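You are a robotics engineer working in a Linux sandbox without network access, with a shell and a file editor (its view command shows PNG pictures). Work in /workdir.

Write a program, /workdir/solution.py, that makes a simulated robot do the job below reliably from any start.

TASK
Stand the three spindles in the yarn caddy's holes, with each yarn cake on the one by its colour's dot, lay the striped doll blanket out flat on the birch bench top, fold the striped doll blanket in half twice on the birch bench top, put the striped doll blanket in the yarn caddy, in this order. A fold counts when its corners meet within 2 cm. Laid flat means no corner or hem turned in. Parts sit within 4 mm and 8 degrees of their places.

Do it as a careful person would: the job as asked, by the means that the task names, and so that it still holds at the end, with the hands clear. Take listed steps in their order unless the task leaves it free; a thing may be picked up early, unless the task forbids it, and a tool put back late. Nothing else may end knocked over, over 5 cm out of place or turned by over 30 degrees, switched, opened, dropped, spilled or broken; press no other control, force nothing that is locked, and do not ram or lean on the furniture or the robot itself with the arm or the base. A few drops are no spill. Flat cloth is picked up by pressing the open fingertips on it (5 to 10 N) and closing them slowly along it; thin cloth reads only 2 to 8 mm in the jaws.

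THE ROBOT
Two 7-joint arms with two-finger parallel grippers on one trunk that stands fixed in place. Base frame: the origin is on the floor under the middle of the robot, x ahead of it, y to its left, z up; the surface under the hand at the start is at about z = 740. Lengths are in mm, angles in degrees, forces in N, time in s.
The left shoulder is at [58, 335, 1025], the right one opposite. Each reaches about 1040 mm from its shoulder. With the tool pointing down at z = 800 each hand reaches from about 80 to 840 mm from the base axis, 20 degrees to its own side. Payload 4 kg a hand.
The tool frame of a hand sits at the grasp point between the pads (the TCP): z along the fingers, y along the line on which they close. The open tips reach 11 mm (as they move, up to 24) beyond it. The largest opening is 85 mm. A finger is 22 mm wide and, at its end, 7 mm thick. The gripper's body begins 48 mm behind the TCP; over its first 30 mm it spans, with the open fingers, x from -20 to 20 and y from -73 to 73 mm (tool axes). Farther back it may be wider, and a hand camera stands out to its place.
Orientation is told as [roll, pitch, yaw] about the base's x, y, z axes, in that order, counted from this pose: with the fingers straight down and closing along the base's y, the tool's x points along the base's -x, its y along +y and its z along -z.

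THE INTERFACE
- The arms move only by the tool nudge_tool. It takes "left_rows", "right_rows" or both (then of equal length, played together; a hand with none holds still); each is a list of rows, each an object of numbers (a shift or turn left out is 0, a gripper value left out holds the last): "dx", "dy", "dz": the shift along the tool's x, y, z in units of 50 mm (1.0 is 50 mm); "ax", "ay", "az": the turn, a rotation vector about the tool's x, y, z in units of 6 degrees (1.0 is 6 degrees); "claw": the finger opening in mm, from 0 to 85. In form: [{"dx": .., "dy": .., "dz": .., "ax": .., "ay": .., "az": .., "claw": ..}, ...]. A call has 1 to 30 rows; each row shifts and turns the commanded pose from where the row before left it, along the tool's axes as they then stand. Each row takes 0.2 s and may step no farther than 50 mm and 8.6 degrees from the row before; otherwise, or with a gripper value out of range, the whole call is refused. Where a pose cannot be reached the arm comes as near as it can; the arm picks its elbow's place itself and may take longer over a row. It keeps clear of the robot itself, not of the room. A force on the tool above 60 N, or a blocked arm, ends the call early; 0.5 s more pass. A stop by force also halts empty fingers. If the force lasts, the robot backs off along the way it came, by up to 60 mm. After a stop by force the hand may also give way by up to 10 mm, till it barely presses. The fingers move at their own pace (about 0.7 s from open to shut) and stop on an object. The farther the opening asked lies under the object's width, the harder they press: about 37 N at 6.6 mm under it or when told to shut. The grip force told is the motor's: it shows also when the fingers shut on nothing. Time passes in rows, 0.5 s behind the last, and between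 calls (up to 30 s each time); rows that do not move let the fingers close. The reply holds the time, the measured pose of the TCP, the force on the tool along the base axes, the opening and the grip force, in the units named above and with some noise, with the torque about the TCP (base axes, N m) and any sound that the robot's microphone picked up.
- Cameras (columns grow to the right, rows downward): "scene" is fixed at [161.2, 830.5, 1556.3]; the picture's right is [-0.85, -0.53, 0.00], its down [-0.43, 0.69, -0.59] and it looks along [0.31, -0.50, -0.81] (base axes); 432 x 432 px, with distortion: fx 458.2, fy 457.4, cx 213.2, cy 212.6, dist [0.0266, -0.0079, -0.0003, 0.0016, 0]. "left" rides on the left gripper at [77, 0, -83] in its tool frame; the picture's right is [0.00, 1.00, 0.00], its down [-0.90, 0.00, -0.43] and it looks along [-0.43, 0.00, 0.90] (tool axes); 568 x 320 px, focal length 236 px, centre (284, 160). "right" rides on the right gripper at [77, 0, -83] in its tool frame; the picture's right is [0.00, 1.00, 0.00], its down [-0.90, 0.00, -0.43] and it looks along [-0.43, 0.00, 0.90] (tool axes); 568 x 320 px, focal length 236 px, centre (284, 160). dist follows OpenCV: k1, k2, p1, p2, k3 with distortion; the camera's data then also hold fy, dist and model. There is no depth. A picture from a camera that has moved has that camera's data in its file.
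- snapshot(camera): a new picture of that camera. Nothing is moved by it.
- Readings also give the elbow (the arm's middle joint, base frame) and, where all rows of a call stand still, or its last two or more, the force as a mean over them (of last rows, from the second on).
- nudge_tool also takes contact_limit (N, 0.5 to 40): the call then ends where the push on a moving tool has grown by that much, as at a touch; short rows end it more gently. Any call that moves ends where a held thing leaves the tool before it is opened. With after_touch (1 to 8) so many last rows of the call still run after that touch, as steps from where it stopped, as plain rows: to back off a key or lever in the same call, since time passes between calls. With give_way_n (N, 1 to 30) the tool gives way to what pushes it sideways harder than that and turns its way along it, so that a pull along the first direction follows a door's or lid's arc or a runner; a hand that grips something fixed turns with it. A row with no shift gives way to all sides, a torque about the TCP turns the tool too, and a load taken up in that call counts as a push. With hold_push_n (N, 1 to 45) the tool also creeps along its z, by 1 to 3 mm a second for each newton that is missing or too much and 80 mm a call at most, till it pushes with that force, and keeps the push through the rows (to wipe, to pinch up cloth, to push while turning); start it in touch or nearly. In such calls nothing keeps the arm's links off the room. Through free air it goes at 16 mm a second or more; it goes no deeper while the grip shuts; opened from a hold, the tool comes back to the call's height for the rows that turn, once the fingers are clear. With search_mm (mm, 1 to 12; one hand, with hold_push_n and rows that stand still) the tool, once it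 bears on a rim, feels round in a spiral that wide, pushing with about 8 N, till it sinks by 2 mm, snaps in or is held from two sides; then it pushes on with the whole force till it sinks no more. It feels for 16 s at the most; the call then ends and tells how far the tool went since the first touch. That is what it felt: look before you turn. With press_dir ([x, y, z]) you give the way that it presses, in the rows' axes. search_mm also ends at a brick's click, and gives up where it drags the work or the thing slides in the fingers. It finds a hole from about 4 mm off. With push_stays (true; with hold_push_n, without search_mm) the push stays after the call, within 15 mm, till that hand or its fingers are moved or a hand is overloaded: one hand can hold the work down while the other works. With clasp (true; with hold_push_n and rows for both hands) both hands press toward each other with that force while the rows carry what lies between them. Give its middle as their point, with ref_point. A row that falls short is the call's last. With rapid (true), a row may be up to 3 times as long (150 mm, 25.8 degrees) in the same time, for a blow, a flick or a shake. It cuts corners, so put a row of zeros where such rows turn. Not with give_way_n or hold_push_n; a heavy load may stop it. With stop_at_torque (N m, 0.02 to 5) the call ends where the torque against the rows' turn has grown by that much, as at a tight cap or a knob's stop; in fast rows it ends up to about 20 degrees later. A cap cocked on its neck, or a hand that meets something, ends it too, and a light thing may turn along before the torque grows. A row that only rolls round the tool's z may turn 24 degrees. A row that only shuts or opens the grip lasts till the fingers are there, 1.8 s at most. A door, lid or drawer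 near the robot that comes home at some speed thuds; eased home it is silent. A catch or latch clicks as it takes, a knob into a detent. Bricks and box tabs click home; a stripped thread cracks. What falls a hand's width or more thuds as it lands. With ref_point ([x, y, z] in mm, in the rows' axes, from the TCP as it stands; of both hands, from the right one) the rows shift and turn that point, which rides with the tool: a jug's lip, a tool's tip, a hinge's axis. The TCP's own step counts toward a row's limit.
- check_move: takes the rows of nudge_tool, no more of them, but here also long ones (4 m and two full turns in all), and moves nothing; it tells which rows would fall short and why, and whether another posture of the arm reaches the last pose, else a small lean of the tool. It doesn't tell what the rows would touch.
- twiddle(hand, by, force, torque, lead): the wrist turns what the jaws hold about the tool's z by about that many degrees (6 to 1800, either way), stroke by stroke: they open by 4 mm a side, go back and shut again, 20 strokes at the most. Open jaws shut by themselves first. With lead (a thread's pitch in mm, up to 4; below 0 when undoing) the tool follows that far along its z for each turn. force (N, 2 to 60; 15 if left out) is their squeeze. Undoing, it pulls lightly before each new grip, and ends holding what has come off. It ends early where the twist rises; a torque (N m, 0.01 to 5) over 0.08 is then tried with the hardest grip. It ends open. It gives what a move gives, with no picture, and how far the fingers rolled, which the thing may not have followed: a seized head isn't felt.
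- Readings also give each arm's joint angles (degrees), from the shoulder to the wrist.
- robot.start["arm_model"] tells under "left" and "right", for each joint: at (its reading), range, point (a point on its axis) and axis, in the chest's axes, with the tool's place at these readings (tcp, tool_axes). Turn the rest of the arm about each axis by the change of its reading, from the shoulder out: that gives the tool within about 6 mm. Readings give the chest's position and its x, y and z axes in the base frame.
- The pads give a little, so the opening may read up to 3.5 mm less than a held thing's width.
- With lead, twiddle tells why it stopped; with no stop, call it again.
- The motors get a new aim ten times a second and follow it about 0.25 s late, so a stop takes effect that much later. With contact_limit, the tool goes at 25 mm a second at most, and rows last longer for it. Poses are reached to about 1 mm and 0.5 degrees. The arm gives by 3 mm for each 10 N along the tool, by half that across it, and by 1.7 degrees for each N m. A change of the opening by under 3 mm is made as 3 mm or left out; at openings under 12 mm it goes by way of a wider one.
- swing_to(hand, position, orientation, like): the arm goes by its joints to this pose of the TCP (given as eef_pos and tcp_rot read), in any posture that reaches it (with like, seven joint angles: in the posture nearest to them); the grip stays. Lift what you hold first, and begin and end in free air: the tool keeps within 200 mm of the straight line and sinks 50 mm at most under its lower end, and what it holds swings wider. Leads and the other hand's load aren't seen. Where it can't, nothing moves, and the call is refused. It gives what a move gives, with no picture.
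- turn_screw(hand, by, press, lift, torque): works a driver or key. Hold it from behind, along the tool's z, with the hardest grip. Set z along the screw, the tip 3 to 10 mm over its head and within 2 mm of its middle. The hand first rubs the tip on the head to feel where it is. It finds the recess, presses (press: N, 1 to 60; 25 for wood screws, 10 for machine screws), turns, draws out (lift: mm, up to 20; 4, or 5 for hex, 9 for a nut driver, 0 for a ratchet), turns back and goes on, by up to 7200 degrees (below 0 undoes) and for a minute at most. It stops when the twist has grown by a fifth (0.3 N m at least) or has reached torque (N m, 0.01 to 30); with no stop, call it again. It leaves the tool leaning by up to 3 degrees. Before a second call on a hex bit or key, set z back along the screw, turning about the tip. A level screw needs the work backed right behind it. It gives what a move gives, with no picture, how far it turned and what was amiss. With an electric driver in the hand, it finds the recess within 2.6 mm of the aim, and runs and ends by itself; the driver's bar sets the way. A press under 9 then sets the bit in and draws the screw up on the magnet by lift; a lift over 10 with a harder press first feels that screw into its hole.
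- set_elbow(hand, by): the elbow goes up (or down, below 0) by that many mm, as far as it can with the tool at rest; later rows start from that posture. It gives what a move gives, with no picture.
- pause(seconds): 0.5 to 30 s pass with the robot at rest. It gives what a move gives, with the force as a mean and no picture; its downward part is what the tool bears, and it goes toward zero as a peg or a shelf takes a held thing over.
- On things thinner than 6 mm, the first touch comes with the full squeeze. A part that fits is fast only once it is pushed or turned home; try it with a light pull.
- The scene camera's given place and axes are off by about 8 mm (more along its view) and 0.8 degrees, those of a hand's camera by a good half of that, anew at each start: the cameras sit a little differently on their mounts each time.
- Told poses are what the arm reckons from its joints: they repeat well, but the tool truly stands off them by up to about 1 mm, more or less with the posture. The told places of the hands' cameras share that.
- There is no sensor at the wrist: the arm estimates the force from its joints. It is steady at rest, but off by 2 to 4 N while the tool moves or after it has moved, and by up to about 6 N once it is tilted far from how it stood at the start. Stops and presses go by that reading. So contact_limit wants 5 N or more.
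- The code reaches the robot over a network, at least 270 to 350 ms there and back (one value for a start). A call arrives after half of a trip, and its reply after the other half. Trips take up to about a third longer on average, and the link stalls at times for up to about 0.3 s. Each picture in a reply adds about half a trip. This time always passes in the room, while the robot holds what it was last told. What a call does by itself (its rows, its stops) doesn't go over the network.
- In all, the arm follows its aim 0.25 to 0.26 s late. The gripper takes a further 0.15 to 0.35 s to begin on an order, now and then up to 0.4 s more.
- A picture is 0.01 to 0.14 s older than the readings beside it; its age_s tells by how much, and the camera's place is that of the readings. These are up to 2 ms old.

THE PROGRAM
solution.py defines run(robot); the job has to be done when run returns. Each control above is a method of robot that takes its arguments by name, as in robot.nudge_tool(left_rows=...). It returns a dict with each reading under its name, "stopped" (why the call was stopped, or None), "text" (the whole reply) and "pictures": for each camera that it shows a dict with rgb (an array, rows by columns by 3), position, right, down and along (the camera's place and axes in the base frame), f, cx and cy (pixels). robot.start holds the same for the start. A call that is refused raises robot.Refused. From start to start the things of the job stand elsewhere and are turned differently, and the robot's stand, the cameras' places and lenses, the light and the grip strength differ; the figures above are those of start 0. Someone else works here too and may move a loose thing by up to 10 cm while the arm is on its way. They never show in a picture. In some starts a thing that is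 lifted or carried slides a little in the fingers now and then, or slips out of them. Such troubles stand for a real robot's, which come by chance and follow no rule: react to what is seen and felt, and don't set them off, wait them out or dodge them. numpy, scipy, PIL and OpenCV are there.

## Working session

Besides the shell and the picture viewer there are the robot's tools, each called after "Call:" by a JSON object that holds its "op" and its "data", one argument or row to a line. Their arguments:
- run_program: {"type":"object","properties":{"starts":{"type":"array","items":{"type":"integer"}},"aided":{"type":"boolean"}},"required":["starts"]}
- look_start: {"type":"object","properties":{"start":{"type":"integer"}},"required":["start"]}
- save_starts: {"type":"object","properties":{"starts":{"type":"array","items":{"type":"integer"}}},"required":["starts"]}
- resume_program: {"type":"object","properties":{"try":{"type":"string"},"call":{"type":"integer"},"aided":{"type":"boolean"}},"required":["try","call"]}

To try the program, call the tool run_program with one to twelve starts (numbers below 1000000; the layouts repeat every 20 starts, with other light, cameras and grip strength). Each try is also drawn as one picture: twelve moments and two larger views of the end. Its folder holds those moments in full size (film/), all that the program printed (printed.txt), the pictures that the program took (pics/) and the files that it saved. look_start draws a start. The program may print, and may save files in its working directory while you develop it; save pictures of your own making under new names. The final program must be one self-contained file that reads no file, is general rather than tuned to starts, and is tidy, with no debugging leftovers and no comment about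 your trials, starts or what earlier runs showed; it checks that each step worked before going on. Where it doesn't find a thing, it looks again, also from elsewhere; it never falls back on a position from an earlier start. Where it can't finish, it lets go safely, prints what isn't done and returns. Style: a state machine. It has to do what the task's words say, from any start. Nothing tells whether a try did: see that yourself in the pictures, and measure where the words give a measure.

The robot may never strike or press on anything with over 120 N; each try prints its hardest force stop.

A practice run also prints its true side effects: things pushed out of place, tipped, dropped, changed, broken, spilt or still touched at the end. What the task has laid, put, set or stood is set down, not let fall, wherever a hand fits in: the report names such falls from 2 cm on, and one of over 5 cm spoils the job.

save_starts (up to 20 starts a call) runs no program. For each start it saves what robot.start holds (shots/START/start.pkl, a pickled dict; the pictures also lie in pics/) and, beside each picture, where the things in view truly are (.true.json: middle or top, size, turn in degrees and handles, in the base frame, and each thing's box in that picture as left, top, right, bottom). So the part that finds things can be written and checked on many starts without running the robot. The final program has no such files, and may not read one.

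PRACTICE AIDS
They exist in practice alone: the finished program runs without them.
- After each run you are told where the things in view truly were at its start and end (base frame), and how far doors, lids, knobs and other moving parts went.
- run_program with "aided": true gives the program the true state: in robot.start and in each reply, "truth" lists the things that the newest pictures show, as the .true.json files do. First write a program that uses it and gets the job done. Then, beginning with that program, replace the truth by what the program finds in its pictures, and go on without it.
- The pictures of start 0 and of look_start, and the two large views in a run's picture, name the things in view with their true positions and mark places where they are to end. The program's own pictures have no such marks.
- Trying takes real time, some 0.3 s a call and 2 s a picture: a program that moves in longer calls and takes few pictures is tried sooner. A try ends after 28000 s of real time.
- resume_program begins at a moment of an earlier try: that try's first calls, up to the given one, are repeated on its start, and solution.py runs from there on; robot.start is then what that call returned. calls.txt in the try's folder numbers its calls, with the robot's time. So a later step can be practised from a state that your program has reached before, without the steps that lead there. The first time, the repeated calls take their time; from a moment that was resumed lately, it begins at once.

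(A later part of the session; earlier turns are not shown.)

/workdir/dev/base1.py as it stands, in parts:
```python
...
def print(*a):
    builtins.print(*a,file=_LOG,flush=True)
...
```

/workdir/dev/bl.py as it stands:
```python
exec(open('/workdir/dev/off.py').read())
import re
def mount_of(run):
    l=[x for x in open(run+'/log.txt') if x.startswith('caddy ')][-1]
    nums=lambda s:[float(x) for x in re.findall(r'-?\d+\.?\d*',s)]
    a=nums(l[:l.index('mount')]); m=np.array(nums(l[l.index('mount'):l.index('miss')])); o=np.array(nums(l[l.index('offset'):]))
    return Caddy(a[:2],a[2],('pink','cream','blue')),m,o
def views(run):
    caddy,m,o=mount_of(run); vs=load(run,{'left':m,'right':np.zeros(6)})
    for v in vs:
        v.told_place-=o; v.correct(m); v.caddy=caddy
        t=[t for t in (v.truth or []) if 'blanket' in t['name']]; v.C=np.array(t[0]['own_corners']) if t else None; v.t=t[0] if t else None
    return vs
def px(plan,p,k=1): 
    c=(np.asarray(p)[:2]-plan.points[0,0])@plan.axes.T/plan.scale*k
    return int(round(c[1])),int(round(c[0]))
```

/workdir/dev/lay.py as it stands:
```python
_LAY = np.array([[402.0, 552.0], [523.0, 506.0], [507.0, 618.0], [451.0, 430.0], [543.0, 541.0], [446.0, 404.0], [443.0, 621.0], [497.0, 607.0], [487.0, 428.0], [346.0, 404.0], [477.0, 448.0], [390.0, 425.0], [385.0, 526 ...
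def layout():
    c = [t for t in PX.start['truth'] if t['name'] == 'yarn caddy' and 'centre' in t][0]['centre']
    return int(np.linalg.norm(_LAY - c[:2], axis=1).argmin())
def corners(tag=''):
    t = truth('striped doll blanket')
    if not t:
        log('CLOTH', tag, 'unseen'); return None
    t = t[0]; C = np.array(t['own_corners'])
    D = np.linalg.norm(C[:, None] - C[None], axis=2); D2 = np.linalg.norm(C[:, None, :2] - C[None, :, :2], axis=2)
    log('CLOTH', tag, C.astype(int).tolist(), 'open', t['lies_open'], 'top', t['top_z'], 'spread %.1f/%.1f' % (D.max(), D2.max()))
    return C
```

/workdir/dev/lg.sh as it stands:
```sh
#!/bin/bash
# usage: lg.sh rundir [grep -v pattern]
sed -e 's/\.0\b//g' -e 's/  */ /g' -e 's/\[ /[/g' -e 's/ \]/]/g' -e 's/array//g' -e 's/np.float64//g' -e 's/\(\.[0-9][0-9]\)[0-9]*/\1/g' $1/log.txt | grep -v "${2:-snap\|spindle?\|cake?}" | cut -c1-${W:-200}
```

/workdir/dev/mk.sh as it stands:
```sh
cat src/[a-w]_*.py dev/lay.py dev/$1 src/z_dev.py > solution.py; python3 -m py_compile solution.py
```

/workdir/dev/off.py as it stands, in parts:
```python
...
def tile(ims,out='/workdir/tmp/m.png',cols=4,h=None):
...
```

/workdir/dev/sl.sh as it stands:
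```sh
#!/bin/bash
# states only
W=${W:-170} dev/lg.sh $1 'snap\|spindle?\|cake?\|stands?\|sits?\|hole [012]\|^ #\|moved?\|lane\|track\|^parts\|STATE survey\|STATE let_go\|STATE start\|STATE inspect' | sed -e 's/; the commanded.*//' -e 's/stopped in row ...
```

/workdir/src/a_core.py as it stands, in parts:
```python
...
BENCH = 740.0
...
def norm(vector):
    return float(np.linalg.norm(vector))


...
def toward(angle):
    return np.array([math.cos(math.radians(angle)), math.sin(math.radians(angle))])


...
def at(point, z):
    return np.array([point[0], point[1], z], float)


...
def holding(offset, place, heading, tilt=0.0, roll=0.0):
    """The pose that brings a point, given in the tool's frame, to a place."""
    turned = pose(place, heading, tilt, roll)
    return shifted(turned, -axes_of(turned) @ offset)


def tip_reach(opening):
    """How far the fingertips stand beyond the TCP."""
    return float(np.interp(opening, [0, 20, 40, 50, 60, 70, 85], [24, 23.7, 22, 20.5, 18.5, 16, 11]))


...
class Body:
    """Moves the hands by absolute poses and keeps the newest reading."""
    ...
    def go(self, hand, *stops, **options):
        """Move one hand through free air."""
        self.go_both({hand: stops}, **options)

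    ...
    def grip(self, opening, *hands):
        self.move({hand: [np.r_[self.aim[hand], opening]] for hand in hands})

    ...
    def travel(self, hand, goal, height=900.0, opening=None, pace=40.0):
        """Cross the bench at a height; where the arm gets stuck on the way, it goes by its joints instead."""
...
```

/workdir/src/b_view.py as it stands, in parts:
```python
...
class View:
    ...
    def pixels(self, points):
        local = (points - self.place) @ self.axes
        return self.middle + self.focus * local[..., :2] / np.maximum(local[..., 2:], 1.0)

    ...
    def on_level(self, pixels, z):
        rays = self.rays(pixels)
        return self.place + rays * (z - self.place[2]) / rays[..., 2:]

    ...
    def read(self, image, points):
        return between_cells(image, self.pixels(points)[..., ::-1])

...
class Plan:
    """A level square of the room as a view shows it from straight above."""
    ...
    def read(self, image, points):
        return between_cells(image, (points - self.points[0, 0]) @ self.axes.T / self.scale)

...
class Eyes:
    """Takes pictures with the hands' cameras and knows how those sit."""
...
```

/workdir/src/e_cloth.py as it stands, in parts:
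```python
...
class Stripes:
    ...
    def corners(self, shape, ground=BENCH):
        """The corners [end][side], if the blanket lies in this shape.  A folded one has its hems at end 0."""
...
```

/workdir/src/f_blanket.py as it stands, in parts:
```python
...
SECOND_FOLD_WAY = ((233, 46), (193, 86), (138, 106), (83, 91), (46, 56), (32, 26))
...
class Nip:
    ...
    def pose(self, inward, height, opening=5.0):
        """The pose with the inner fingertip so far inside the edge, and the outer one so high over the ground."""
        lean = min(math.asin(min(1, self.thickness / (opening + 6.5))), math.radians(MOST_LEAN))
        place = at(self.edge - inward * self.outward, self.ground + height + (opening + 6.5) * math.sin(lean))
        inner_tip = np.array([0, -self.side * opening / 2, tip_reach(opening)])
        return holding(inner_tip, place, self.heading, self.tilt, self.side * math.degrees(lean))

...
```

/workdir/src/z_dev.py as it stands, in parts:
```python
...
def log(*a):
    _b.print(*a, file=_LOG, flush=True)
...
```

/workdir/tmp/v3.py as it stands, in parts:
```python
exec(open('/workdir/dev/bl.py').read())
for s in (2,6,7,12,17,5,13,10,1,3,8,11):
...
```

```bash
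cd /workdir; for n in 102 111; do echo "=== $n"; W=190 dev/lg.sh runs/026_start$n | grep -B7 -A5 "SETBACK.*left the tool" | sed -e 's/; the commanded.*//'; done; grep -h "left the tool" -A3 runs/026_start102/calls.txt | head; head -c 600 runs/026_start102/calls.txt
```

```text
=== 102
 #139 nudge r [378.8 61. 765.8 -55.4 -6. 0.5] F [-1.2 -0.7 5.7] o 42.4 0 q [59 46 19 97 -30 41 -78] t301/434 
 #140 nudge l [406.1 189.2 767.9 56.6 -5.9 -0.4] F [-1.3 2.5 7.8] o 6 9 q [10 37 -10 119 0 25 -75] t304/446 
 #140 nudge r [393.2 71.5 768. -55.2 -6.2 0.] F [-2.4 -0.1 4.3] o 6 8 q [58 48 19 93 -30 44 -78] t304/446 
 #141 nudge l [406.1 189.2 767.9 56.6 -5.9 -0.4] F [-1.3 2.6 7.8] o 6 10 q [10 37 -10 119 0 25 -75] t305/453 
 #141 nudge r [393.2 71.5 768. -55.2 -6.2 0.] F [-2.4 -0.1 4.2] o 6 8 q [58 48 19 93 -30 44 -78] t305/453 
 #142 nudge l [362.3 208.5 1031.7 89.9 -6.2 -0.4] F [2.7 1.9 -0.3] o 0 34 q [10 2 -6 107 -6 68 -104] t308/469 stopped in row 13 (left hand): the held thing left the tool
 #142 nudge r [362.7 50.6 1033. -89.8 -6.3 0.2] F [-1.5 -0.6 0.2] o 5.2 6 q [73 24 36 83 -19 74 -124] t308/469 stopped in row 13 (left hand): the held thing left the tool
SETBACK a move ended early: stopped in row 13 (left hand): the held thing left the tool
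STATE let_go
 #143 nudge l [637.6 209.1 786.2 90. -6.2 -0.2] F [1.9 0.7 -1.5] o 0 33 q [7 52 -3 75 -5 52 -96] t313/484 
 #143 nudge r [638.3 50.3 785.5 -90.3 -6.1 0.] F [-1.3 -0.6 -1.] o 5.2 6 q [40 66 28 47 -33 70 -108] t313/484 
 #144 nudge l [637.8 209. 786.3 90. -6.2 -0.2] F [1.8 0.7 -1.6] o 50 0 q [7 52 -3 75 -5 52 -96] t316/491 
 #144 nudge r [638.3 50.5 785.7 -90.2 -6.1 0.] F [-0.9 -0.6 -1.] o 50 0 q [40 66 28 47 -33 70 -108] t316/491 
--
 #200 nudge r [647.8 118.3 768.6 -171. -6.1 -0.1] F [-3.2 -0.9 6.9] o 42 0 q [37 74 -8 29 11 72 148] t459/887 
 #201 nudge l [593. 230.6 767.9 133.3 -6.1 -0.3] F [3.9 1.6 2.8] o 5.2 10 q [-4 50 -22 91 21 38 -159] t462/898 
 #201 nudge r [646.2 135.7 771.3 -171. -6.4 -0.2] F [0.4 -0.4 6.5] o 8 35 q [38 76 -8 23 11 76 147] t462/898 
 #202 nudge l [593. 230.6 767.9 133.3 -6.1 -0.3] F [3.9 1.6 2.8] o 5.2 10 q [-4 50 -22 91 21 38 -159] t463/903 
 #202 nudge r [646.2 135.7 771.3 -171. -6.4 -0.2] F [0.3 -0.2 6.3] o 8 34 q [38 76 -8 23 11 76 147] t463/903 
 #203 nudge l [357.9 223.4 1040.1 90.4 -5.8 -0.3] F [2.5 1. 0.2] o 0 34 q [-33 3 -49 106 -3 70 -105] t468/928 stopped in row 20 (left hand): the held thing left the tool
 #203 nudge r [359. 36.4 1041.7 -90.3 -6.2 0.2] F [-0.6 -0.6 -0.1] o 6.9 30 q [7 54 -100 82 56 96 173] t468/928 stopped in row 20 (left hand): the held thing left the tool
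SETBACK a move ended early: stopped in row 20 (left hand): the held thing left the tool
STATE let_go
 #204 nudge l [457.8 223.1 910.6 89.7 -6. 0.1] F [2.7 1. -0.5] o 0 34 q [-18 28 -41 105 16 52 -118] t471/938 SHORT
 #204 nudge r [453.3 36.2 914.6 -90.2 -5.9 0.1] F [-0.5 0. 1.3] o 6.9 30 q [12 88 -123 82 93 118 175] t471/938 SHORT
 #205 nudge l [457.6 223.3 910.9 89.8 -6. 0.] F [2.7 1. -0.4] o 50 0 q [-18 28 -41 105 16 52 -118] t474/945 
 #205 nudge r [453.2 36.4 914.2 -90.3 -5.9 0.2] F [-0.9 -0.2 1.3] o 50 0 q [12 88 -123 82 93 117 175] t474/945 
=== 111
 #134 nudge l [435.8 84.4 860.8 173.6 0.2 0.] F [-1.2 0.2 0.6] o 42.5 0 q [15 34 -27 101 20 50 136] t287/417 
 moved? 9308 10322 554
 #136 nudge l [436.3 83. 788.9 173.5 0.1 0.3] F [-1.2 0.8 7.3] o 43.2 2 q [17 42 -24 104 24 39 132] t289/421 
 #137 nudge l [439.2 83. 770.5 173.7 -0.4 -0.3] F [1.7 0.9 18.2] o 47.2 5 q [19 44 -21 105 25 36 131] t292/432 
 #138 nudge l [436. 67.9 771.6 173.8 -0.2 -0.3] F [0.4 5.1 16.] o 35.3 13 q [21 44 -21 103 25 38 129] t294/445 
 #139 nudge l [436. 67.9 771.6 173.8 -0.2 -0.3] F [0.6 5. 16.1] o 35.3 14 q [21 44 -21 103 25 38 129] t296/451 
 #140 nudge l [432.9 65.8 853.1 172.1 -0.3 -0.2] F [-0.5 -1.6 -0.8] o 0 21 q [18 36 -27 100 21 49 134] t297/458 stopped in row 5 (left hand): the held thing left the tool
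SETBACK a move ended early: stopped in row 5 (left hand): the held thing left the tool
STATE let_go
 #141 nudge l [450.8 50.1 947.6 90.2 -0.1 0.] F [-1.5 0.4 0.6] o 0 21 q [3 80 -117 87 80 117 176] t301/463 SHORT
 #142 nudge l [450.8 50. 947.7 90.2 -0.2 -0.1] F [-1.2 0.5 0.5] o 50 0 q [2 80 -117 87 80 117 176] t304/465 
 #143 nudge l [448.2 50. 967.4 90.7 -0.2 -0.1] F [0.4 0.9 -1.1] o 50 0 q [3 77 -118 85 78 118 175] t305/466 SHORT
SETBACK a move ended early: out of reach
1 6.1 s nudge_tool
2 9.4 s nudge_tool
3 9.8 s snapshot
4 12.7 s nudge_tool
5 13.1 s snapshot
6 16.1 s nudge_tool
7 16.4 s snapshot
8 23.4 s nudge_tool
9 25.6 s set_elbow
10 25.9 s snapshot
11 28.8 s nudge_tool
12 29.2 s snapshot
13 32.3 s nudge_tool
14 32.7 s snapshot
15 37.3 s nudge_tool
16 37.7 s snapshot
17 39.6 s nudge_tool
18 42.0 s nudge_tool
19 43.0 s nudge_tool
20 44.5 s nudge_tool
21 45.8 s nudge_tool
22 54.3 s nudge_tool
23 57.2 s nudge_tool
24 57.5 s snapshot
25 61.0 s nudge_tool
26 62.3 s nudge_tool
27 63.4 s nudge_tool
28 63.7 s snapshot
29 68.5 s nudge_tool
30 70.1 s nudge_tool
3
```

```bash
cd /workdir; for n in 100 101 102 103 104 105 106 107 108 110 111; do echo "=== $n"; dev/sl.sh runs/026_start$n | sed -n '/STATE spread/,$p' | grep -v "^CLOTH \[\[\|^survey\|shape 1\|hold\|^SHAPE 1" | awk '/STATE spread/{n++; next} {if(n)printf "spread x%d\n",n; n=0; print}' | grep -v "out of reach\|^SHAPE" | cut -c1-130 | head -24; done
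```

```text
=== 100
spread x2
STATE fold_once
 shape 2 across [165.5 166.7 169.8] along [279.5 277.8 281.] cut [3.3 2.1 2.3 1.9] filled 0.86
STATE fold_twice
 shape 3 across [166.1 168.4 169.5] along [144. 134. 144.2] cut [3.6 2.8 2.3 3.1] filled 0.85
STATE stow
 stow plan 27 1 0 [-68. -169.]
CLOTH pinched [[350, 3, 743], [355, 3, 781], [349, -7, 759], [345, -1, 753]] open 0.24 top 784 spread 38.3/11.7
CLOTH carried [[498, 573, 913], [497, 578, 950], [509, 573, 934], [501, 568, 926]] open 0.11 top 952 spread 37.3/13
 shape 4 across [164.8 168.4 169.8] along [132.6 135.5 142.1] cut [9.6 4.9 2.2 6.2] filled 0.84
STOWED True 1 [-95.8 -248.8] [87.5 -102.1]
=== 101
spread x2
STATE fold_once
 shape 2 across [168.1 173. 174.1] along [279.1 278. 280.5] cut [2.9 9.2 2. 2.2] filled 0.78
STATE fold_twice
 shape 3 across [168.7 167.2 178.8] along [145.3 127.8 155.6] cut [4.2 11.3 1.9 3.3] filled 0.30
 shape 2 across [171.5 169.2 182.1] along [147.3 130. 159.1] cut [4.6 11.5 1.6 2.8] filled 0.30
spread x7
spread x1
STATE fold_once
 shape 2 across [165. 165. 170.2] along [275.2 276. 277.1] cut [2.9 2.8 2.2 1.] filled 0.80
STATE fold_twice
 shape 3 across [165.6 165.5 167.5] along [146.6 132.9 147.2] cut [5.2 2.6 1.4 2.1] filled 0.77
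STATE stow
 stow plan 28 1 0 [-68. -169.]
CLOTH pinched [[358, -38, 760], [351, -53, 763], [370, -46, 789], [357, -30, 744]] open 0.24 top 789 spread 49.5/23.8
CLOTH carried [[617, 488, 928], [628, 476, 928], [627, 494, 954], [610, 491, 906]] open 0.12 top 954 spread 51/23.4
 shape 4 across [161.9 165.1 167.3] along [137.2 133.7 141.1] cut [6.5 4.7 1.9 5.3] filled 0.71
STOWED True 1 [-87.4 -239.4] [84.8 -92.9]
=== 102
spread x1
SETBACK a move ended early:  13 (left hand): the held thing left the tool
spread x2
spread x2
SETBACK a move ended early:  20 (left hand): the held thing left the tool
spread x7
STATE fold_once
 shape 2 across [166.3 171.4 174.7] along [284.3 280.4 287.2] cut [5.6 8.1 2.4 1.1] filled 0.87
STATE fold_twice
 shape 3 across [168.6 165.7 171.5] along [144. 135.1 145.4] cut [2.8 3.7 2.8 3.] filled 0.84
STATE stow
 stow plan 18 1 0 [-68. -169.]
CLOTH pinched [[386, 9, 791], [354, 21, 743], [355, 8, 747], [351, 12, 750]] open 0.24 top 791 spread 58.9/35.1
CLOTH carried [[511, 731, 957], [531, 712, 910], [538, 718, 925], [540, 709, 936]] open 0.09 top 957 spread 54.5/36.4
 shape 4 across [168.5 169.1 173.7] along [134. 137.8 142.2] cut [5.7 6.2 4.8 2.] filled 0.79
STOWED True 1 [-105.2 -251.4] [77.9 -102.3]
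=== 103
spread x2
STATE fold_once
 shape 2 across [166. 167.4 170.7] along [278.4 277.1 280.3] cut [3.9 2.9 2.1 1.5] filled 0.91
STATE fold_twice
 shape 3 across [166. 165.6 170.2] along [143.9 134. 144.5] cut [5.1 1.5 2.5 2.5] filled 0.89
STATE stow
 stow plan 25 1 0 [-68. -169.]
CLOTH pinched [[361, -86, 757], [362, -90, 761], [374, -84, 785], [361, -76, 743]] open 0.24 top 791 spread 44.7/15.3
CLOTH carried [[543, 472, 925], [545, 473, 929], [538, 489, 949], [530, 469, 906]] open 0.1 top 954 spread 48.1/21.5
 shape 4 across [154.3 166.6 168.2] along [135.6 137.4 148.4] cut [3.1 6.8 1.6 3.6] filled 0.79
STOWED True 1 [-94.3 -244.3] [79.9 -92.6]
=== 104
spread x2
STATE fold_once
 shape 2 across [165.4 168.4 171.5] along [277.7 277.7 279.4] cut [2.3 5.8 2.7 1.6] filled 0.84
STATE fold_twice
 shape 3 across [165.1 165.9 168.4] along [144. 130.7 147.2] cut [2.4 1. 3.3 2.1] filled 0.80
STATE stow
 stow plan 25 1 0 [-68. -169.]
CLOTH pinched [[353, -48, 756], [348, -57, 756], [368, -54, 788], [353, -45, 744]] open 0.24 top 788 spread 47.3/20.2
CLOTH carried [[613, 614, 925], [620, 611, 927], [611, 624, 948], [609, 610, 918]] open 0.11 top 953 spread 33.2/15.8
 shape 4 across [163.4 168.9 170.6] along [135.9 136.2 141.7] cut [3.3 5.6 2.2 3.7] filled 0.80
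STOWED True 1 [-100.4 -242.4] [76.7 -94.9]
=== 105
spread x1
STATE fold_once
 shape 2 across [168.6 170.7 172.8] along [278.8 281.4 284.1] cut [2.8 4.8 3.4 1.8] filled 0.83
STATE fold_twice
 shape 3 across [168.5 168. 171.2] along [143.2 132.3 144.3] cut [3.3 5.7 2.8 3.9] filled 0.82
STATE stow
 stow plan 27 1 0 [-68. -169.]
CLOTH pinched [[345, -89, 747], [370, -96, 789], [346, -105, 761], [340, -94, 752]] open 0.24 top 789 spread 49.4/30.1
CLOTH carried [[543, 387, 914], [555, 402, 952], [557, 382, 932], [544, 379, 918]] open 0.1 top 953 spread 42.6/25.5
 shape 4 across [164.4 168.9 169.9] along [138.7 136.4 144.2] cut [4.6 8.2 2.4 5.5] filled 0.75
STOWED True 1 [-96.5 -242.5] [83.3 -94.6]
=== 106
spread x1
STATE fold_once
 shape 2 across [165.1 164.9 168.6] along [275.5 275.9 278.1] cut [2.1 1.7 2.4 2.5] filled 0.84
STATE fold_twice
 shape 3 across [163.7 165.9 166.9] along [153.7 143.3 154.9] cut [7.3 1.7 4. 2.7] filled 0.77
STATE stow
spread x1
 shape 3 across [182.1 173.3 202.4] along [155.7 120.6 161.4] cut [17. 12.3 3.4 6.6] filled 0.67
 shape 2 across [183.8 176.3 205.1] along [157.7 122.2 163.3] cut [16.5 13.6 3.7 6.7] filled 0.68
spread x1
SETBACK the fingers have missed the cloth
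spread x15
SETBACK a move ended early:  2 (right hand): the arm was blocked (hand on the other arm)
spread x2
spread x2
spread x3
=== 107
spread x2
STATE fold_once
 shape 2 across [166.3 169.1 172.5] along [283.1 279.5 286.5] cut [3. 6.9 4. 1.6] filled 0.86
STATE fold_twice
 shape 3 across [168.6 167.3 171.5] along [145.3 131.1 146.6] cut [2.7 5.4 2.1 4.1] filled 0.83
STATE stow
 stow plan 13 1 90 [7. -230.]
CLOTH pinched [[357, -6, 747], [376, -16, 786], [355, -25, 761], [352, -16, 754]] open 0.23 top 786 spread 44.5/24
CLOTH carried [[450, 613, 909], [451, 597, 954], [436, 614, 935], [440, 614, 927]] open 0.1 top 954 spread 47.8/22.7
 shape 4 across [167.7 160.3 169.4] along [136.1 130.9 140.] cut [5.7 4.4 5.2 2.] filled 0.75
STOWED True 1 [-76.1 -257.4] [74.4 -75.5]
=== 108
spread x2
STATE fold_once
 shape 2 across [166.2 168.5 170.8] along [279.4 276.8 280.9] cut [3. 2.6 2.1 0.9] filled 0.85
STATE fold_twice
 shape 3 across [165. 166.1 167.5] along [141.6 132.5 142.5] cut [3.2 1.7 2.2 2.6] filled 0.86
STATE stow
 stow plan 26 1 0 [-68. -169.]
CLOTH pinched [[362, -80, 747], [368, -78, 771], [362, -88, 757], [361, -88, 751]] open 0.24 top 786 spread 24.8/12.2
CLOTH carried [[581, 446, 910], [585, 458, 950], [592, 446, 937], [589, 441, 915]] open 0.11 top 955 spread 42/17.5
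 shape 4 across [162.8 167.5 168.5] along [130.5 135. 142.5] cut [6.1 5.4 2.2 4.9] filled 0.80
STOWED True 1 [-94.8 -243.5] [84.7 -99.7]
=== 110
spread x1
STATE fold_once
 shape 2 across [164.4 169. 171.] along [281.1 278.4 283.1] cut [1.8 3.3 2.7 2.] filled 0.85
STATE fold_twice
 shape 3 across [164.2 164.5 168.1] along [176. 117.7 177.4] cut [4.2 1.3 2.2 4.7] filled 0.77
 shape 2 across [166.4 166.6 170.2] along [178.9 119.7 180.3] cut [4.1 1.8 2. 5.] filled 0.78
spread x3
spread x1
spread x2
spread x2
SETBACK a move ended early:  23 (right hand): the arm was blocked (hand on the other arm)
spread x5
spread x4
SETBACK the fingers have missed the cloth
spread x2
=== 111
spread x1
SETBACK a move ended early:  5 (left hand): the held thing left the tool
spread x2
spread x2
spread x2
spread x8
SETBACK the blanket has been moved
spread x1
spread x7
spread x3
```

```bash
cd /workdir; cat > dev/st.py <<'EOF'
import sys,re,json,numpy as np
def C(l): return np.array(json.loads(l[l.index('[['):l.index(']]')+2]),float)
def sp(P):
    D=P[:,None]-P[None]; return '%.0f/%.0f'%(np.linalg.norm(D,axis=2).max(),np.linalg.norm(D[...,:2],axis=2).max())
for d in sys.argv[1:]:
    L=open(d+'/log.txt').read().split('\n'); last=None; cad=0
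    for i,l in enumerate(L):
        if l.startswith('caddy '): cad=float(l.split(']')[1].split()[0])
        if l.startswith('CLOTH  [['): last=C(l)
        if l.startswith('SHAPE 3'): q=C(l); n=(q[2]+q[3]-q[0]-q[1]); n/=np.linalg.norm(n); before=last; o=np.argsort(before[:,2])
        if 'stow plan' in l: a=np.radians(cad+float(l.split()[4])); n2=np.array([np.cos(a),np.sin(a)])
        if l.startswith('STOWED'):
            def rel(P,n,g):
                R=np.c_[(P[o,:2]-P[o,:2].mean(0))@np.array([[-n[1],n[0]],n]).T,P[o,2]-g]
                return ' '.join('(%3d %3d %2d)'%tuple(r) for r in R.round())+' '+sp(P)
            print(d[9:],rel(before,n,740),' -> ',rel(last,n2,746),l.split()[1])
EOF
python3 dev/st.py runs/026_*; for n in 106 110 101; do W=190 dev/lg.sh runs/026_start$n | grep -m1 -A15 "STATE fold_twice" | cut -c1-150; done
```

```text
start100 (  0   2  3) ( -3   2  8) ( -6  -1 13) (  8  -2 19) 18/14  ->  (  4  10  3) ( -2  -3  3) ( -9  -2  5) (  8  -5 21) 24/17 True
start101 (  5  -3  3) (  3   1  8) (-11   1  8) (  2   1 19) 17/16  ->  (  9   2  3) (  1  -1  6) (-10   0  2) ( -1   0 19) 19/19 True
start102 (  4  -3  3) ( -4   1  7) ( -3  -5 11) (  3   7 21) 21/14  ->  (  6   2  8) ( -2   0  9) ( -2  -9 17) ( -2   7 38) 31/15 True
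start103 (  1  -2  3) ( -2   0  9) ( -6   2 14) (  7  -1 19) 17/12  ->  (  2   6  3) ( -3   0  7) ( -4  -5 11) (  5  -1 18) 17/12 True
start104 (  3   0  3) (  1   0  8) ( -9  -1 11) (  4   1 20) 17/14  ->  (  7   1  2) (  1   0  7) (-10  -2  8) (  2   1 18) 18/17 True
start105 (  3   0  3) ( -1  -3  8) ( -6  -4 13) (  5   7 19) 18/16  ->  (  0   6  3) (  2  -9  3) ( -5  -7  7) (  4   9 20) 25/18 True
start107 (  6  -1  3) ( -1  -2  8) ( -7  -5 13) (  3   8 18) 18/16  ->  (  7  12  3) ( -4  -5  3) ( -8  -9  5) (  5   1 24) 26/26 True
start108 (  0   0  3) ( -5   1  9) ( -4   0 14) ( 10  -1 18) 18/15  ->  (  4  11  3) ( -9  -2  3) ( -5  -4  7) ( 10  -5 16) 23/19 True
STATE fold_twice
 #159 nudge l [441.5 247.8 860.7 -5.2 0.2 0.3] F [-0.7 0.9 -0.6] o 41.6 0 q [-3 27 -21 112 14 43 -21] t344/588 
 moved? 21781 24105 6
 #161 nudge l [441.4 247.8 785.9 -5.2 0.1 0.3] F [0.4 0. -0.3] o 41.6 0 q [1 36 -16 116 19 30 -25] t346/591 
 #162 nudge l [442.1 246.9 767. -5.4 0.4 -0.1] F [-0.4 0.6 11.7] o 42.8 2 q [2 38 -14 117 20 26 -26] t348/597 
 #163 nudge l [442. 230.8 770. -5.1 0.4 0.2] F [-1.2 2.9 11.8] o 9.9 26 q [4 38 -14 116 20 28 -28] t350/613 
 #164 nudge l [442. 230.8 769.9 -5. 0.4 0.1] F [-1.1 3.2 12.1] o 9.9 26 q [4 38 -14 116 20 28 -28] t352/618 
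 #165 nudge l [420.7 23. 788.8 -5. 0.4 0.3] F [0.4 2.5 2.2] o 8.4 22 q [30 42 -16 100 17 40 -51] t356/635 
 #166 nudge l [420.3 23. 788.2 -5. 0.3 0.3] F [2.4 2.4 0.2] o 60.1 0 q [30 42 -16 100 17 40 -51] t359/647 
 #167 nudge l [420.4 22.7 868.3 -5. 0.4 0.3] F [1. -0.4 -2.4] o 59.6 0 q [28 35 -20 96 15 52 -49] t360/652 
STATE survey
 #168 nudge l [299.4 72.7 1126. -9.3 25.1 0.1] F [-1.5 -0.1 -0.2] o 84.8 0 q [36 -7 -24 103 18 68 -56] t364/656 
survey [427. 45.9] True [155]
CLOTH [[339, 5, 743], [335, -4, 758], [340, -23, 744], [336, -3, 748]] open 0.28 top 770 spread 28/28
 shape 3 across [163.7 165.9 166.9] along [153.7 143.3 154.9] cut [7.3 1.7 4. 2.7] filled 0.77
SHAPE 3 [[333, -22], [351, 131], [496, -38], [515, 104]]
STATE fold_twice
 #160 nudge l [441.9 169.9 860.5 -4.3 0.1 0.] F [-2. -0.4 0.2] o 42.5 0 q [53 33 45 110 -30 50 11] t362/624 
 moved? 21562 23299 0
 #162 nudge l [441.9 170. 786.2 -4.3 -0. 0.1] F [-1.4 -0.7 -0.5] o 42.5 0 q [48 40 37 113 -38 39 17] t364/627 
 #163 nudge l [442.8 168.6 766.3 -4.5 0.2 -0.5] F [-3.1 -1.8 10.6] o 43.2 2 q [45 42 34 114 -40 36 20] t366/631 
 #164 nudge l [442.2 153.4 769. -4.3 0.1 -0.2] F [-4.1 1.7 12.3] o 8.3 40 q [48 43 35 112 -41 38 17] t369/644 
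 #165 nudge l [442.2 153.4 769. -4.3 0.1 -0.2] F [-4.2 1.7 12.2] o 8.3 40 q [48 43 35 112 -41 38 17] t370/649 
 #166 nudge l [423.8 -55.3 788.8 -4.4 0.1 0.] F [-0.1 -1.1 1.4] o 7.2 34 q [69 51 39 89 -37 54 -13] t374/668 
 #167 nudge l [423.4 -55.4 789. -4.4 0.1 0.] F [0.5 -1.7 0.6] o 60.5 0 q [69 51 39 89 -37 54 -13] t377/680 
 #168 nudge l [424. -54.6 867.6 -4.4 0.1 0.] F [-0.4 -0.2 0.3] o 60.5 0 q [71 45 44 85 -33 63 -16] t379/685 
STATE survey
 #169 nudge l [301.8 -15.7 1127. -1.4 25.1 0.] F [-2.7 0.2 -1.] o 85.3 0 q [131 12 73 92 11 72 -60] t382/688 
survey [429.4 -35.6] True [178]
CLOTH [[344, -83, 743], [340, -72, 754], [346, -126, 743], [342, -89, 748]] open 0.3 top 782 spread 55.4/54.3
 shape 3 across [164.2 164.5 168.1] along [176. 117.7 177.4] cut [4.2 1.3 2.2 4.7] filled 0.77
 shape 2 across [166.4 166.6 170.2] along [178.9 119.7 180.3] cut [4.1 1.8 2. 5.] filled 0.78
STATE fold_twice
 #203 nudge l [417. 201.3 863.6 -0.6 -0.3 -0.3] F [1. -0.3 0.1] o 42.2 0 q [13 25 -9 114 5 42 -24] t476/871 
 moved? 22204 23729 0
 #205 nudge l [417.1 202.3 788.5 -0.6 -0.3 -0.3] F [1.1 -1.8 0.5] o 42.2 0 q [14 34 -7 118 7 28 -25] t478/875 
 #206 nudge l [416.9 201.4 767.2 -0.7 -0.3 -0.5] F [0.2 -0.2 7.7] o 42.2 1 q [15 37 -6 119 7 25 -26] t480/877 
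 #207 nudge l [417.3 184.6 769.5 -0.7 -0.1 0.] F [1.5 3.2 7.] o 7.8 32 q [18 37 -5 118 7 26 -28] t482/886 
 #208 nudge l [417.3 184.7 769.5 -0.7 -0.1 0.] F [1.3 3.2 6.9] o 7.8 32 q [18 37 -5 118 7 26 -28] t484/889 
 #209 nudge l [412.5 -24.2 792. -0.7 -0.3 0.1] F [2.1 0.1 1.5] o 6.7 29 q [42 43 -5 94 5 43 -48] t488/902 
 #210 nudge l [412.5 -24.4 792.2 -0.7 -0.3 0.] F [1.9 -0.2 1.1] o 59.9 0 q [42 43 -5 94 5 43 -48] t491/912 
 #211 nudge l [412.2 -23.8 872.2 -0.6 -0.2 -0.1] F [1. -0.9 0.3] o 59.9 0 q [41 36 -6 90 4 54 -48] t492/917 
STATE survey
 #212 nudge l [289.8 14.3 1132. -0.3 24.6 -0.3] F [2.6 -3.6 -1.6] o 84.7 0 q [64 2 -8 93 24 77 -76] t495/920 
survey [415. 6.3] True [186, 124, 60]
CLOTH [[329, -59, 745], [327, -64, 750], [346, -53, 759], [342, -54, 743]] open 0.26 top 783 spread 23.7/22
 shape 3 across [168.7 167.2 178.8] along [145.3 127.8 155.6] cut [4.2 11.3 1.9 3.3] filled 0.30
 shape 2 across [171.5 169.2 182.1] along [147.3 130. 159.1] cut [4.6 11.5 1.6 2.8] filled 0.30
```

```bash
cd /workdir; cat > dev/pk.py <<'EOF'
exec(open('/workdir/dev/bl.py').read())
# usage: pk.py run:call ...   top-down crops of the first snapshot after a call
ims=[]
for a in sys.argv[2:]:
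    r,*ns=a.split(':'); vs=views('/workdir/runs/'+r)
    for n in ns:
        v=[v for v in vs if v.n>=int(n)][0]
        c=np.array(v.t['centre']) if v.t else np.array([500,80,0])
        p=Plan(v,c,c[2] if v.t else 750,int(sys.argv[1]),int(sys.argv[1])/160); im=p.rgb.astype(np.uint8).copy()
        if v.C is not None:
            for k in v.C: cv2.circle(im,px(p,v.on_level(v.pixels(k),c[2])),3,(0,255,0),1)
        im=im[::-1,::-1].copy(); cv2.putText(im,r[9:]+':%d'%v.n,(3,12),0,.45,(255,255,255)); ims.append(im)
tile(ims,cols=4)
EOF
python3 dev/pk.py 170 026_start106:157:168 026_start110:158:169 026_start101:201:212 026_start100:200:205
```

```text
(no output)
```

View /workdir/tmp/m.png

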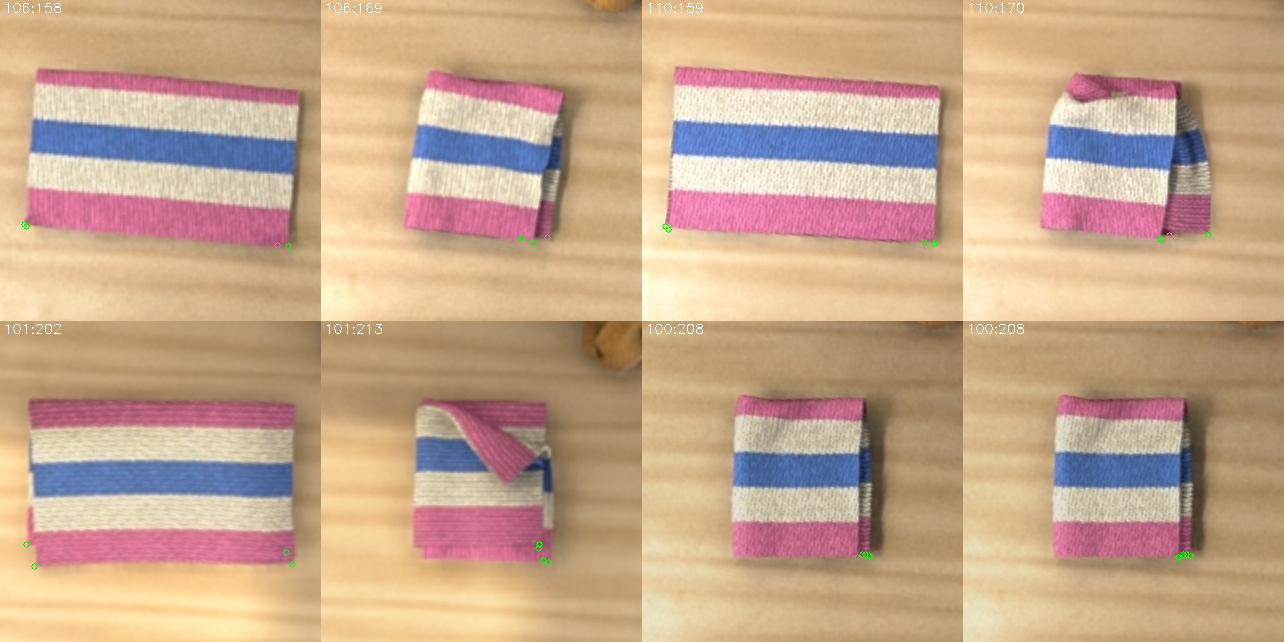

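```bash
cd /workdir; cat > dev/r6.py <<'EOF'
def run(robot):
    body = Body(robot); eyes = Eyes(body)
    last = np.array([423.8, -55.3]); d = toward(-4.3 + 90); end = last - 32 * d
    body.travel('right', pose([190, -60, 900], 10, 62), 950)
    robot.snapshot(camera='right'); corners('pinched')
    for back, h in SECOND_FOLD_WAY:
        body.go('left', pose(at(end + back * d, BENCH + 24 + h), -4.3), pace=25)
        robot.snapshot(camera='right'); corners('%d' % back)
    body.grip(60, 'left'); robot.snapshot(camera='right'); corners('open')
EOF
sh dev/mk.sh r6.py; sed -n 160,168p runs/026_start110/calls.txt
```

```text
160 361.9 s nudge_tool
161 362.2 s snapshot
162 364.0 s nudge_tool
163 365.8 s nudge_tool
164 368.8 s nudge_tool
165 369.8 s nudge_tool
166 374.0 s nudge_tool
167 377.1 s nudge_tool
168 379.1 s nudge_tool
```

Call:
{"op": "resume_program", "data": {
  "try": "026_start110",
  "call": 165,
  "aided": true
}}

```text
start 110: the program ran to its end; ended at 391 s after 16 calls; force stops 0; side effects: blanket is still touched; picture: runs/027_start110/film.png
truly, at the start (base frame, mm): caddy spindle middle [451.0, 552.0, 752.0], turned -132.0 degrees; yarn cake middle [481.0, 445.0, 766.0], turned 48.0 degrees; caddy spindle middle [411.0, 507.0, 752.0], turned -132.0 degrees; yarn cake middle [427.0, 385.0, 766.0], turned 48.0 degrees; caddy spindle middle [371.0, 462.0, 752.0], turned -132.0 degrees; yarn cake middle [534.0, 505.0, 766.0], turned 48.0 degrees; striped doll blanket middle [447.0, 21.0, 765.0], its own corners [[462.0, 2.0, 743.0], [462.0, 110.0, 743.0], [402.0, 86.0, 758.0], [377.0, -106.0, 743.0]], 26% lying open; birch bench top top [635.0, 305.0, 740.0], turned -90.0 degrees; yarn caddy top [444.0, 478.0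, 746.0], turned -132.0 degrees; yarn caddy middle [477.0, 448.0, 756.0], turned -132.0 degrees
truly, at the end (base frame, mm): caddy spindle middle [618.0, 429.0, 793.0], turned -9.0 degrees; yarn cake middle [618.0, 429.0, 790.0], turned 49.0 degrees; caddy spindle middle [565.0, 370.0, 793.0], turned -10.0 degrees; yarn cake middle [566.0, 370.0, 790.0], turned 48.0 degrees; caddy spindle middle [511.0, 310.0, 793.0], turned -9.0 degrees; yarn cake middle [511.0, 310.0, 790.0], turned 18.0 degrees; striped doll blanket middle [423.0, -30.0, 755.0], its own corners [[344.0, -83.0, 743.0], [337.0, -70.0, 757.0], [335.0, -101.0, 783.0], [343.0, -90.0, 749.0]], 26% lying open; birch bench top top [635.0, 305.0, 740.0], turned -90.0 degrees; yarn caddy top [444.0, 477.0, 746.0], turned -132.0 degrees; orange jumper middle [663.0, -287.0, 769.0], its own corners (two of the hem, then the upper outer ends) [[769.0, -294.0, 744.0], [565.0, -357.0, 743.0], [609.0, -298.0, 743.0], [660.0, -236.0, 743.0]], the middle of its top edge [694.0, -341.0, 741.0], 17% lying open
```

```bash
cd /workdir; grep CLOTH runs/027_start110/log.txt; python3 - <<'EOF'
import glob,cv2,numpy as np
fs=sorted(glob.glob('runs/027_start110/pics/*right.png'))[-8:]
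ims=[cv2.resize(cv2.imread(f)[20:240,130:440],None,fx=1.3,fy=1.3,interpolation=cv2.INTER_CUBIC) for f in fs]
cv2.imwrite('tmp/m.png',np.vstack([np.hstack(ims[:4]),np.hstack(ims[4:])]))
EOF
```

```text
CLOTH pinched [[344, -83, 743], [371, 193, 743], [366, 186, 769], [343, -89, 753]] open 0.49 top 769.0 spread 283.6/283.4
CLOTH 233 [[344, -83, 743], [378, 189, 761], [362, 179, 785], [343, -89, 754]] open 0.46 top 798.0 spread 280.3/280.2
CLOTH 193 [[344, -83, 743], [392, 165, 807], [367, 151, 826], [343, -89, 754]] open 0.4 top 840.0 spread 264.1/258.7
CLOTH 138 [[344, -83, 743], [395, 109, 818], [359, 89, 835], [343, -89, 754]] open 0.32 top 863.0 spread 214.5/204.7
CLOTH 83 [[344, -83, 743], [391, 53, 802], [354, 33, 818], [343, -89, 753]] open 0.28 top 844.0 spread 157.7/149.9
CLOTH 46 [[344, -83, 743], [377, 16, 771], [349, -10, 784], [343, -89, 752]] open 0.26 top 809.0 spread 112.0/110.4
CLOTH 32 [[344, -83, 743], [375, 4, 772], [343, -34, 778], [343, -90, 750]] open 0.26 top 793.0 spread 101.7/99.3
CLOTH open [[344, -83, 743], [337, -70, 757], [335, -101, 783], [343, -90, 749]] open 0.26 top 795.0 spread 44.8/31.1
```

View /workdir/tmp/m.png

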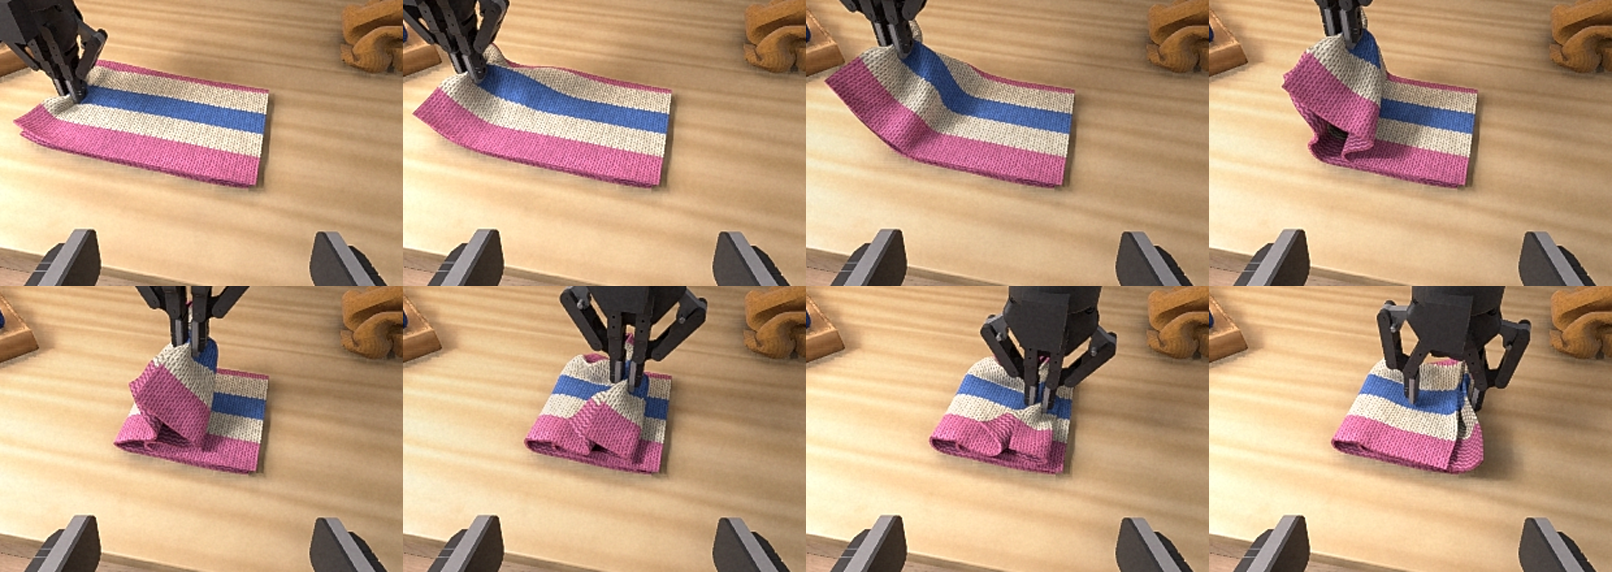

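```bash
cd /workdir; cat > dev/r6.py <<'EOF'
def run(robot):
    body = Body(robot); eyes = Eyes(body)
    last = np.array([423.8, -55.3]); d = toward(-4.3 + 90); end = last - 32 * d
    body.travel('right', pose([190, -60, 900], 10, 62), 950)
    def P(back, h, roll, o=7):
        return holding(np.array([0, o / 2, tip_reach(o)]), at(end + back * d, BENCH + h), -4.3, 0, roll)
    body.travel('right', pose([150, -330, 900], 45, 62), 950)
    for w in ((230, 46, 5), (190, 86, 20), (135, 106, 35), (80, 91, 48), (45, 56, 48), (31, 24, 48)):
        body.go('left', P(*w), pace=25)
        robot.snapshot(camera='right'); corners('%d' % w[0])
    body.go('left', *[np.r_[P(31, 24, 48, o), o] for o in (16, 24, 32, 40, 48, 56, 56, 56)]); robot.snapshot(camera='right'); corners('open')
    body.go('left', P(-10, 34, 40, 56), P(-10, 90, 20, 56), pace=25); robot.snapshot(camera='right'); corners('away')
EOF
sh dev/mk.sh r6.py
cat > dev/seq.py <<'EOF'
import glob,cv2,numpy as np,sys
fs=sorted(glob.glob(sys.argv[1]+'/pics/*'+sys.argv[2]+'.png'))[-int(sys.argv[3]):]
x0,x1,y0,y1=map(int,sys.argv[4:8]) if len(sys.argv)>4 else (130,440,20,240)
k=400/(x1-x0)
ims=[cv2.resize(cv2.imread(f)[y0:y1,x0:x1],None,fx=k,fy=k,interpolation=cv2.INTER_CUBIC) for f in fs]
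while len(ims)%4: ims.append(ims[0]*0)
cv2.imwrite('tmp/m.png',np.vstack([np.hstack(ims[i:i+4]) for i in range(0,len(ims),4)]))
EOF
```

```text
(no output)
```

Call:
{"op": "resume_program", "data": {
  "try": "026_start110",
  "call": 165,
  "aided": true
}}

```text
start 110: the program ran to its end; ended at 382 s after 3 calls; force stops 0; side effects: blanket is still touched; picture: runs/028_start110/film.png
truly, at the start (base frame, mm): caddy spindle middle [451.0, 552.0, 752.0], turned -132.0 degrees; yarn cake middle [481.0, 445.0, 766.0], turned 48.0 degrees; caddy spindle middle [411.0, 507.0, 752.0], turned -132.0 degrees; yarn cake middle [427.0, 385.0, 766.0], turned 48.0 degrees; caddy spindle middle [371.0, 462.0, 752.0], turned -132.0 degrees; yarn cake middle [534.0, 505.0, 766.0], turned 48.0 degrees; striped doll blanket middle [447.0, 21.0, 765.0], its own corners [[462.0, 2.0, 743.0], [462.0, 110.0, 743.0], [402.0, 86.0, 758.0], [377.0, -106.0, 743.0]], 26% lying open; birch bench top top [635.0, 305.0, 740.0], turned -90.0 degrees; yarn caddy top [444.0, 478.0, 746.0], turned -132.0 degrees; yarn caddy middle [477.0, 448.0, 756.0], turned -132.0 degrees
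truly, at the end (base frame, mm): caddy spindle middle [618.0, 429.0, 793.0], turned -9.0 degrees; yarn cake middle [618.0, 429.0, 790.0], turned 49.0 degrees; caddy spindle middle [565.0, 370.0, 793.0], turned -10.0 degrees; yarn cake middle [566.0, 370.0, 790.0], turned 48.0 degrees; caddy spindle middle [511.0, 310.0, 793.0], turned -9.0 degrees; yarn cake middle [511.0, 310.0, 790.0], turned 18.0 degrees; striped doll blanket middle [431.0, 47.0, 746.0], its own corners [[344.0, -83.0, 743.0], [371.0, 193.0, 743.0], [366.0, 186.0, 769.0], [343.0, -89.0, 753.0]], 49% lying open; birch bench top top [635.0, 305.0, 740.0], turned -90.0 degrees; yarn caddy top [444.0, 477.0, 746.0], turned -132.0 degrees; yarn caddy middle [477.0, 448.0, 756.0], turned -132.0 degrees; orange jumper middle [663.0, -287.0, 769.0], its own corners (two of the hem, then the upper outer ends) [[769.0, -294.0, 744.0], [565.0, -357.0, 743.0], [609.0, -298.0, 743.0], [660.0, -236.0, 743.0]], the middle of its top edge [694.0, -341.0, 741.0], 17% lying open
Traceback (most recent call last):
  File "solution.py", line 1587, in run
    try: _run(PX)
         ~~~~^^^^
  File "solution.py", line 1541, in run
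    body.travel('right', pose([150, -330, 900], 45, 62), 950)
    ~~~~~~~~~~~^^^^^^^^^^^^^^^^^^^^^^^^^^^^^^^^^^^^^^^^^^^^^^
  File "solution.py", line 279, in travel
    self.swing(hand, at_height(goal, max(goal[2], height + 60)))
    ~~~~~~~~~~^^^^^^^^^^^^^^^^^^^^^^^^^^^^^^^^^^^^^^^^^^^^^^^^^^
  File "solution.py", line 288, in swing
    raise Setback('a pose is out of reach')
<run_path>.Setback: a pose is out of reach
```

```bash
cd /workdir; d=$(ls -d runs/* | tail -1); grep "CLOTH\|Error\|Setback" $d/log.txt; python3 dev/seq.py $d right 8 150 420 20 210
```

```text
    raise Setback('a pose is out of reach')
<run_path>.Setback: a pose is out of reachTraceback (most recent call last):
  File "/workdir/dev/seq.py", line 7, in <module>
    cv2.imwrite('tmp/m.png',np.vstack([np.hstack(ims[i:i+4]) for i in range(0,len(ims),4)]))
                            ~~~~~~~~~^^^^^^^^^^^^^^^^^^^^^^^^^^^^^^^^^^^^^^^^^^^^^^^^^^^^^^
    return _nx.concatenate(arrs, 0, dtype=dtype, casting=casting)
           ~~~~~~~~~~~~~~~^^^^^^^^^^^^^^^^^^^^^^^^^^^^^^^^^^^^^^^
ValueError: need at least one array to concatenate
```

View /workdir/tmp/m.png

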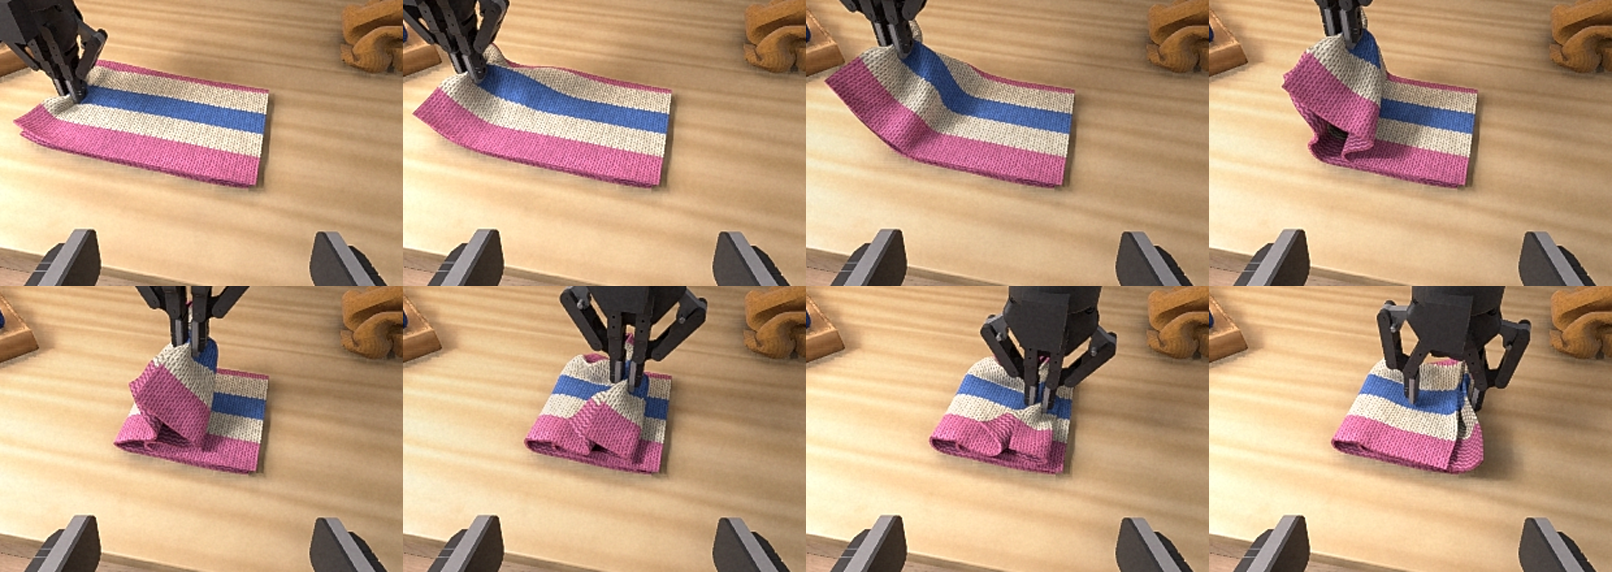

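```bash
cd /workdir; sed -i '/\[150, -330, 900\]/d' dev/r6.py; sed -i 's/\[190, -60, 900\]/[175, -60, 890]/' dev/r6.py; sh dev/mk.sh r6.py
```

```text
(no output)
```

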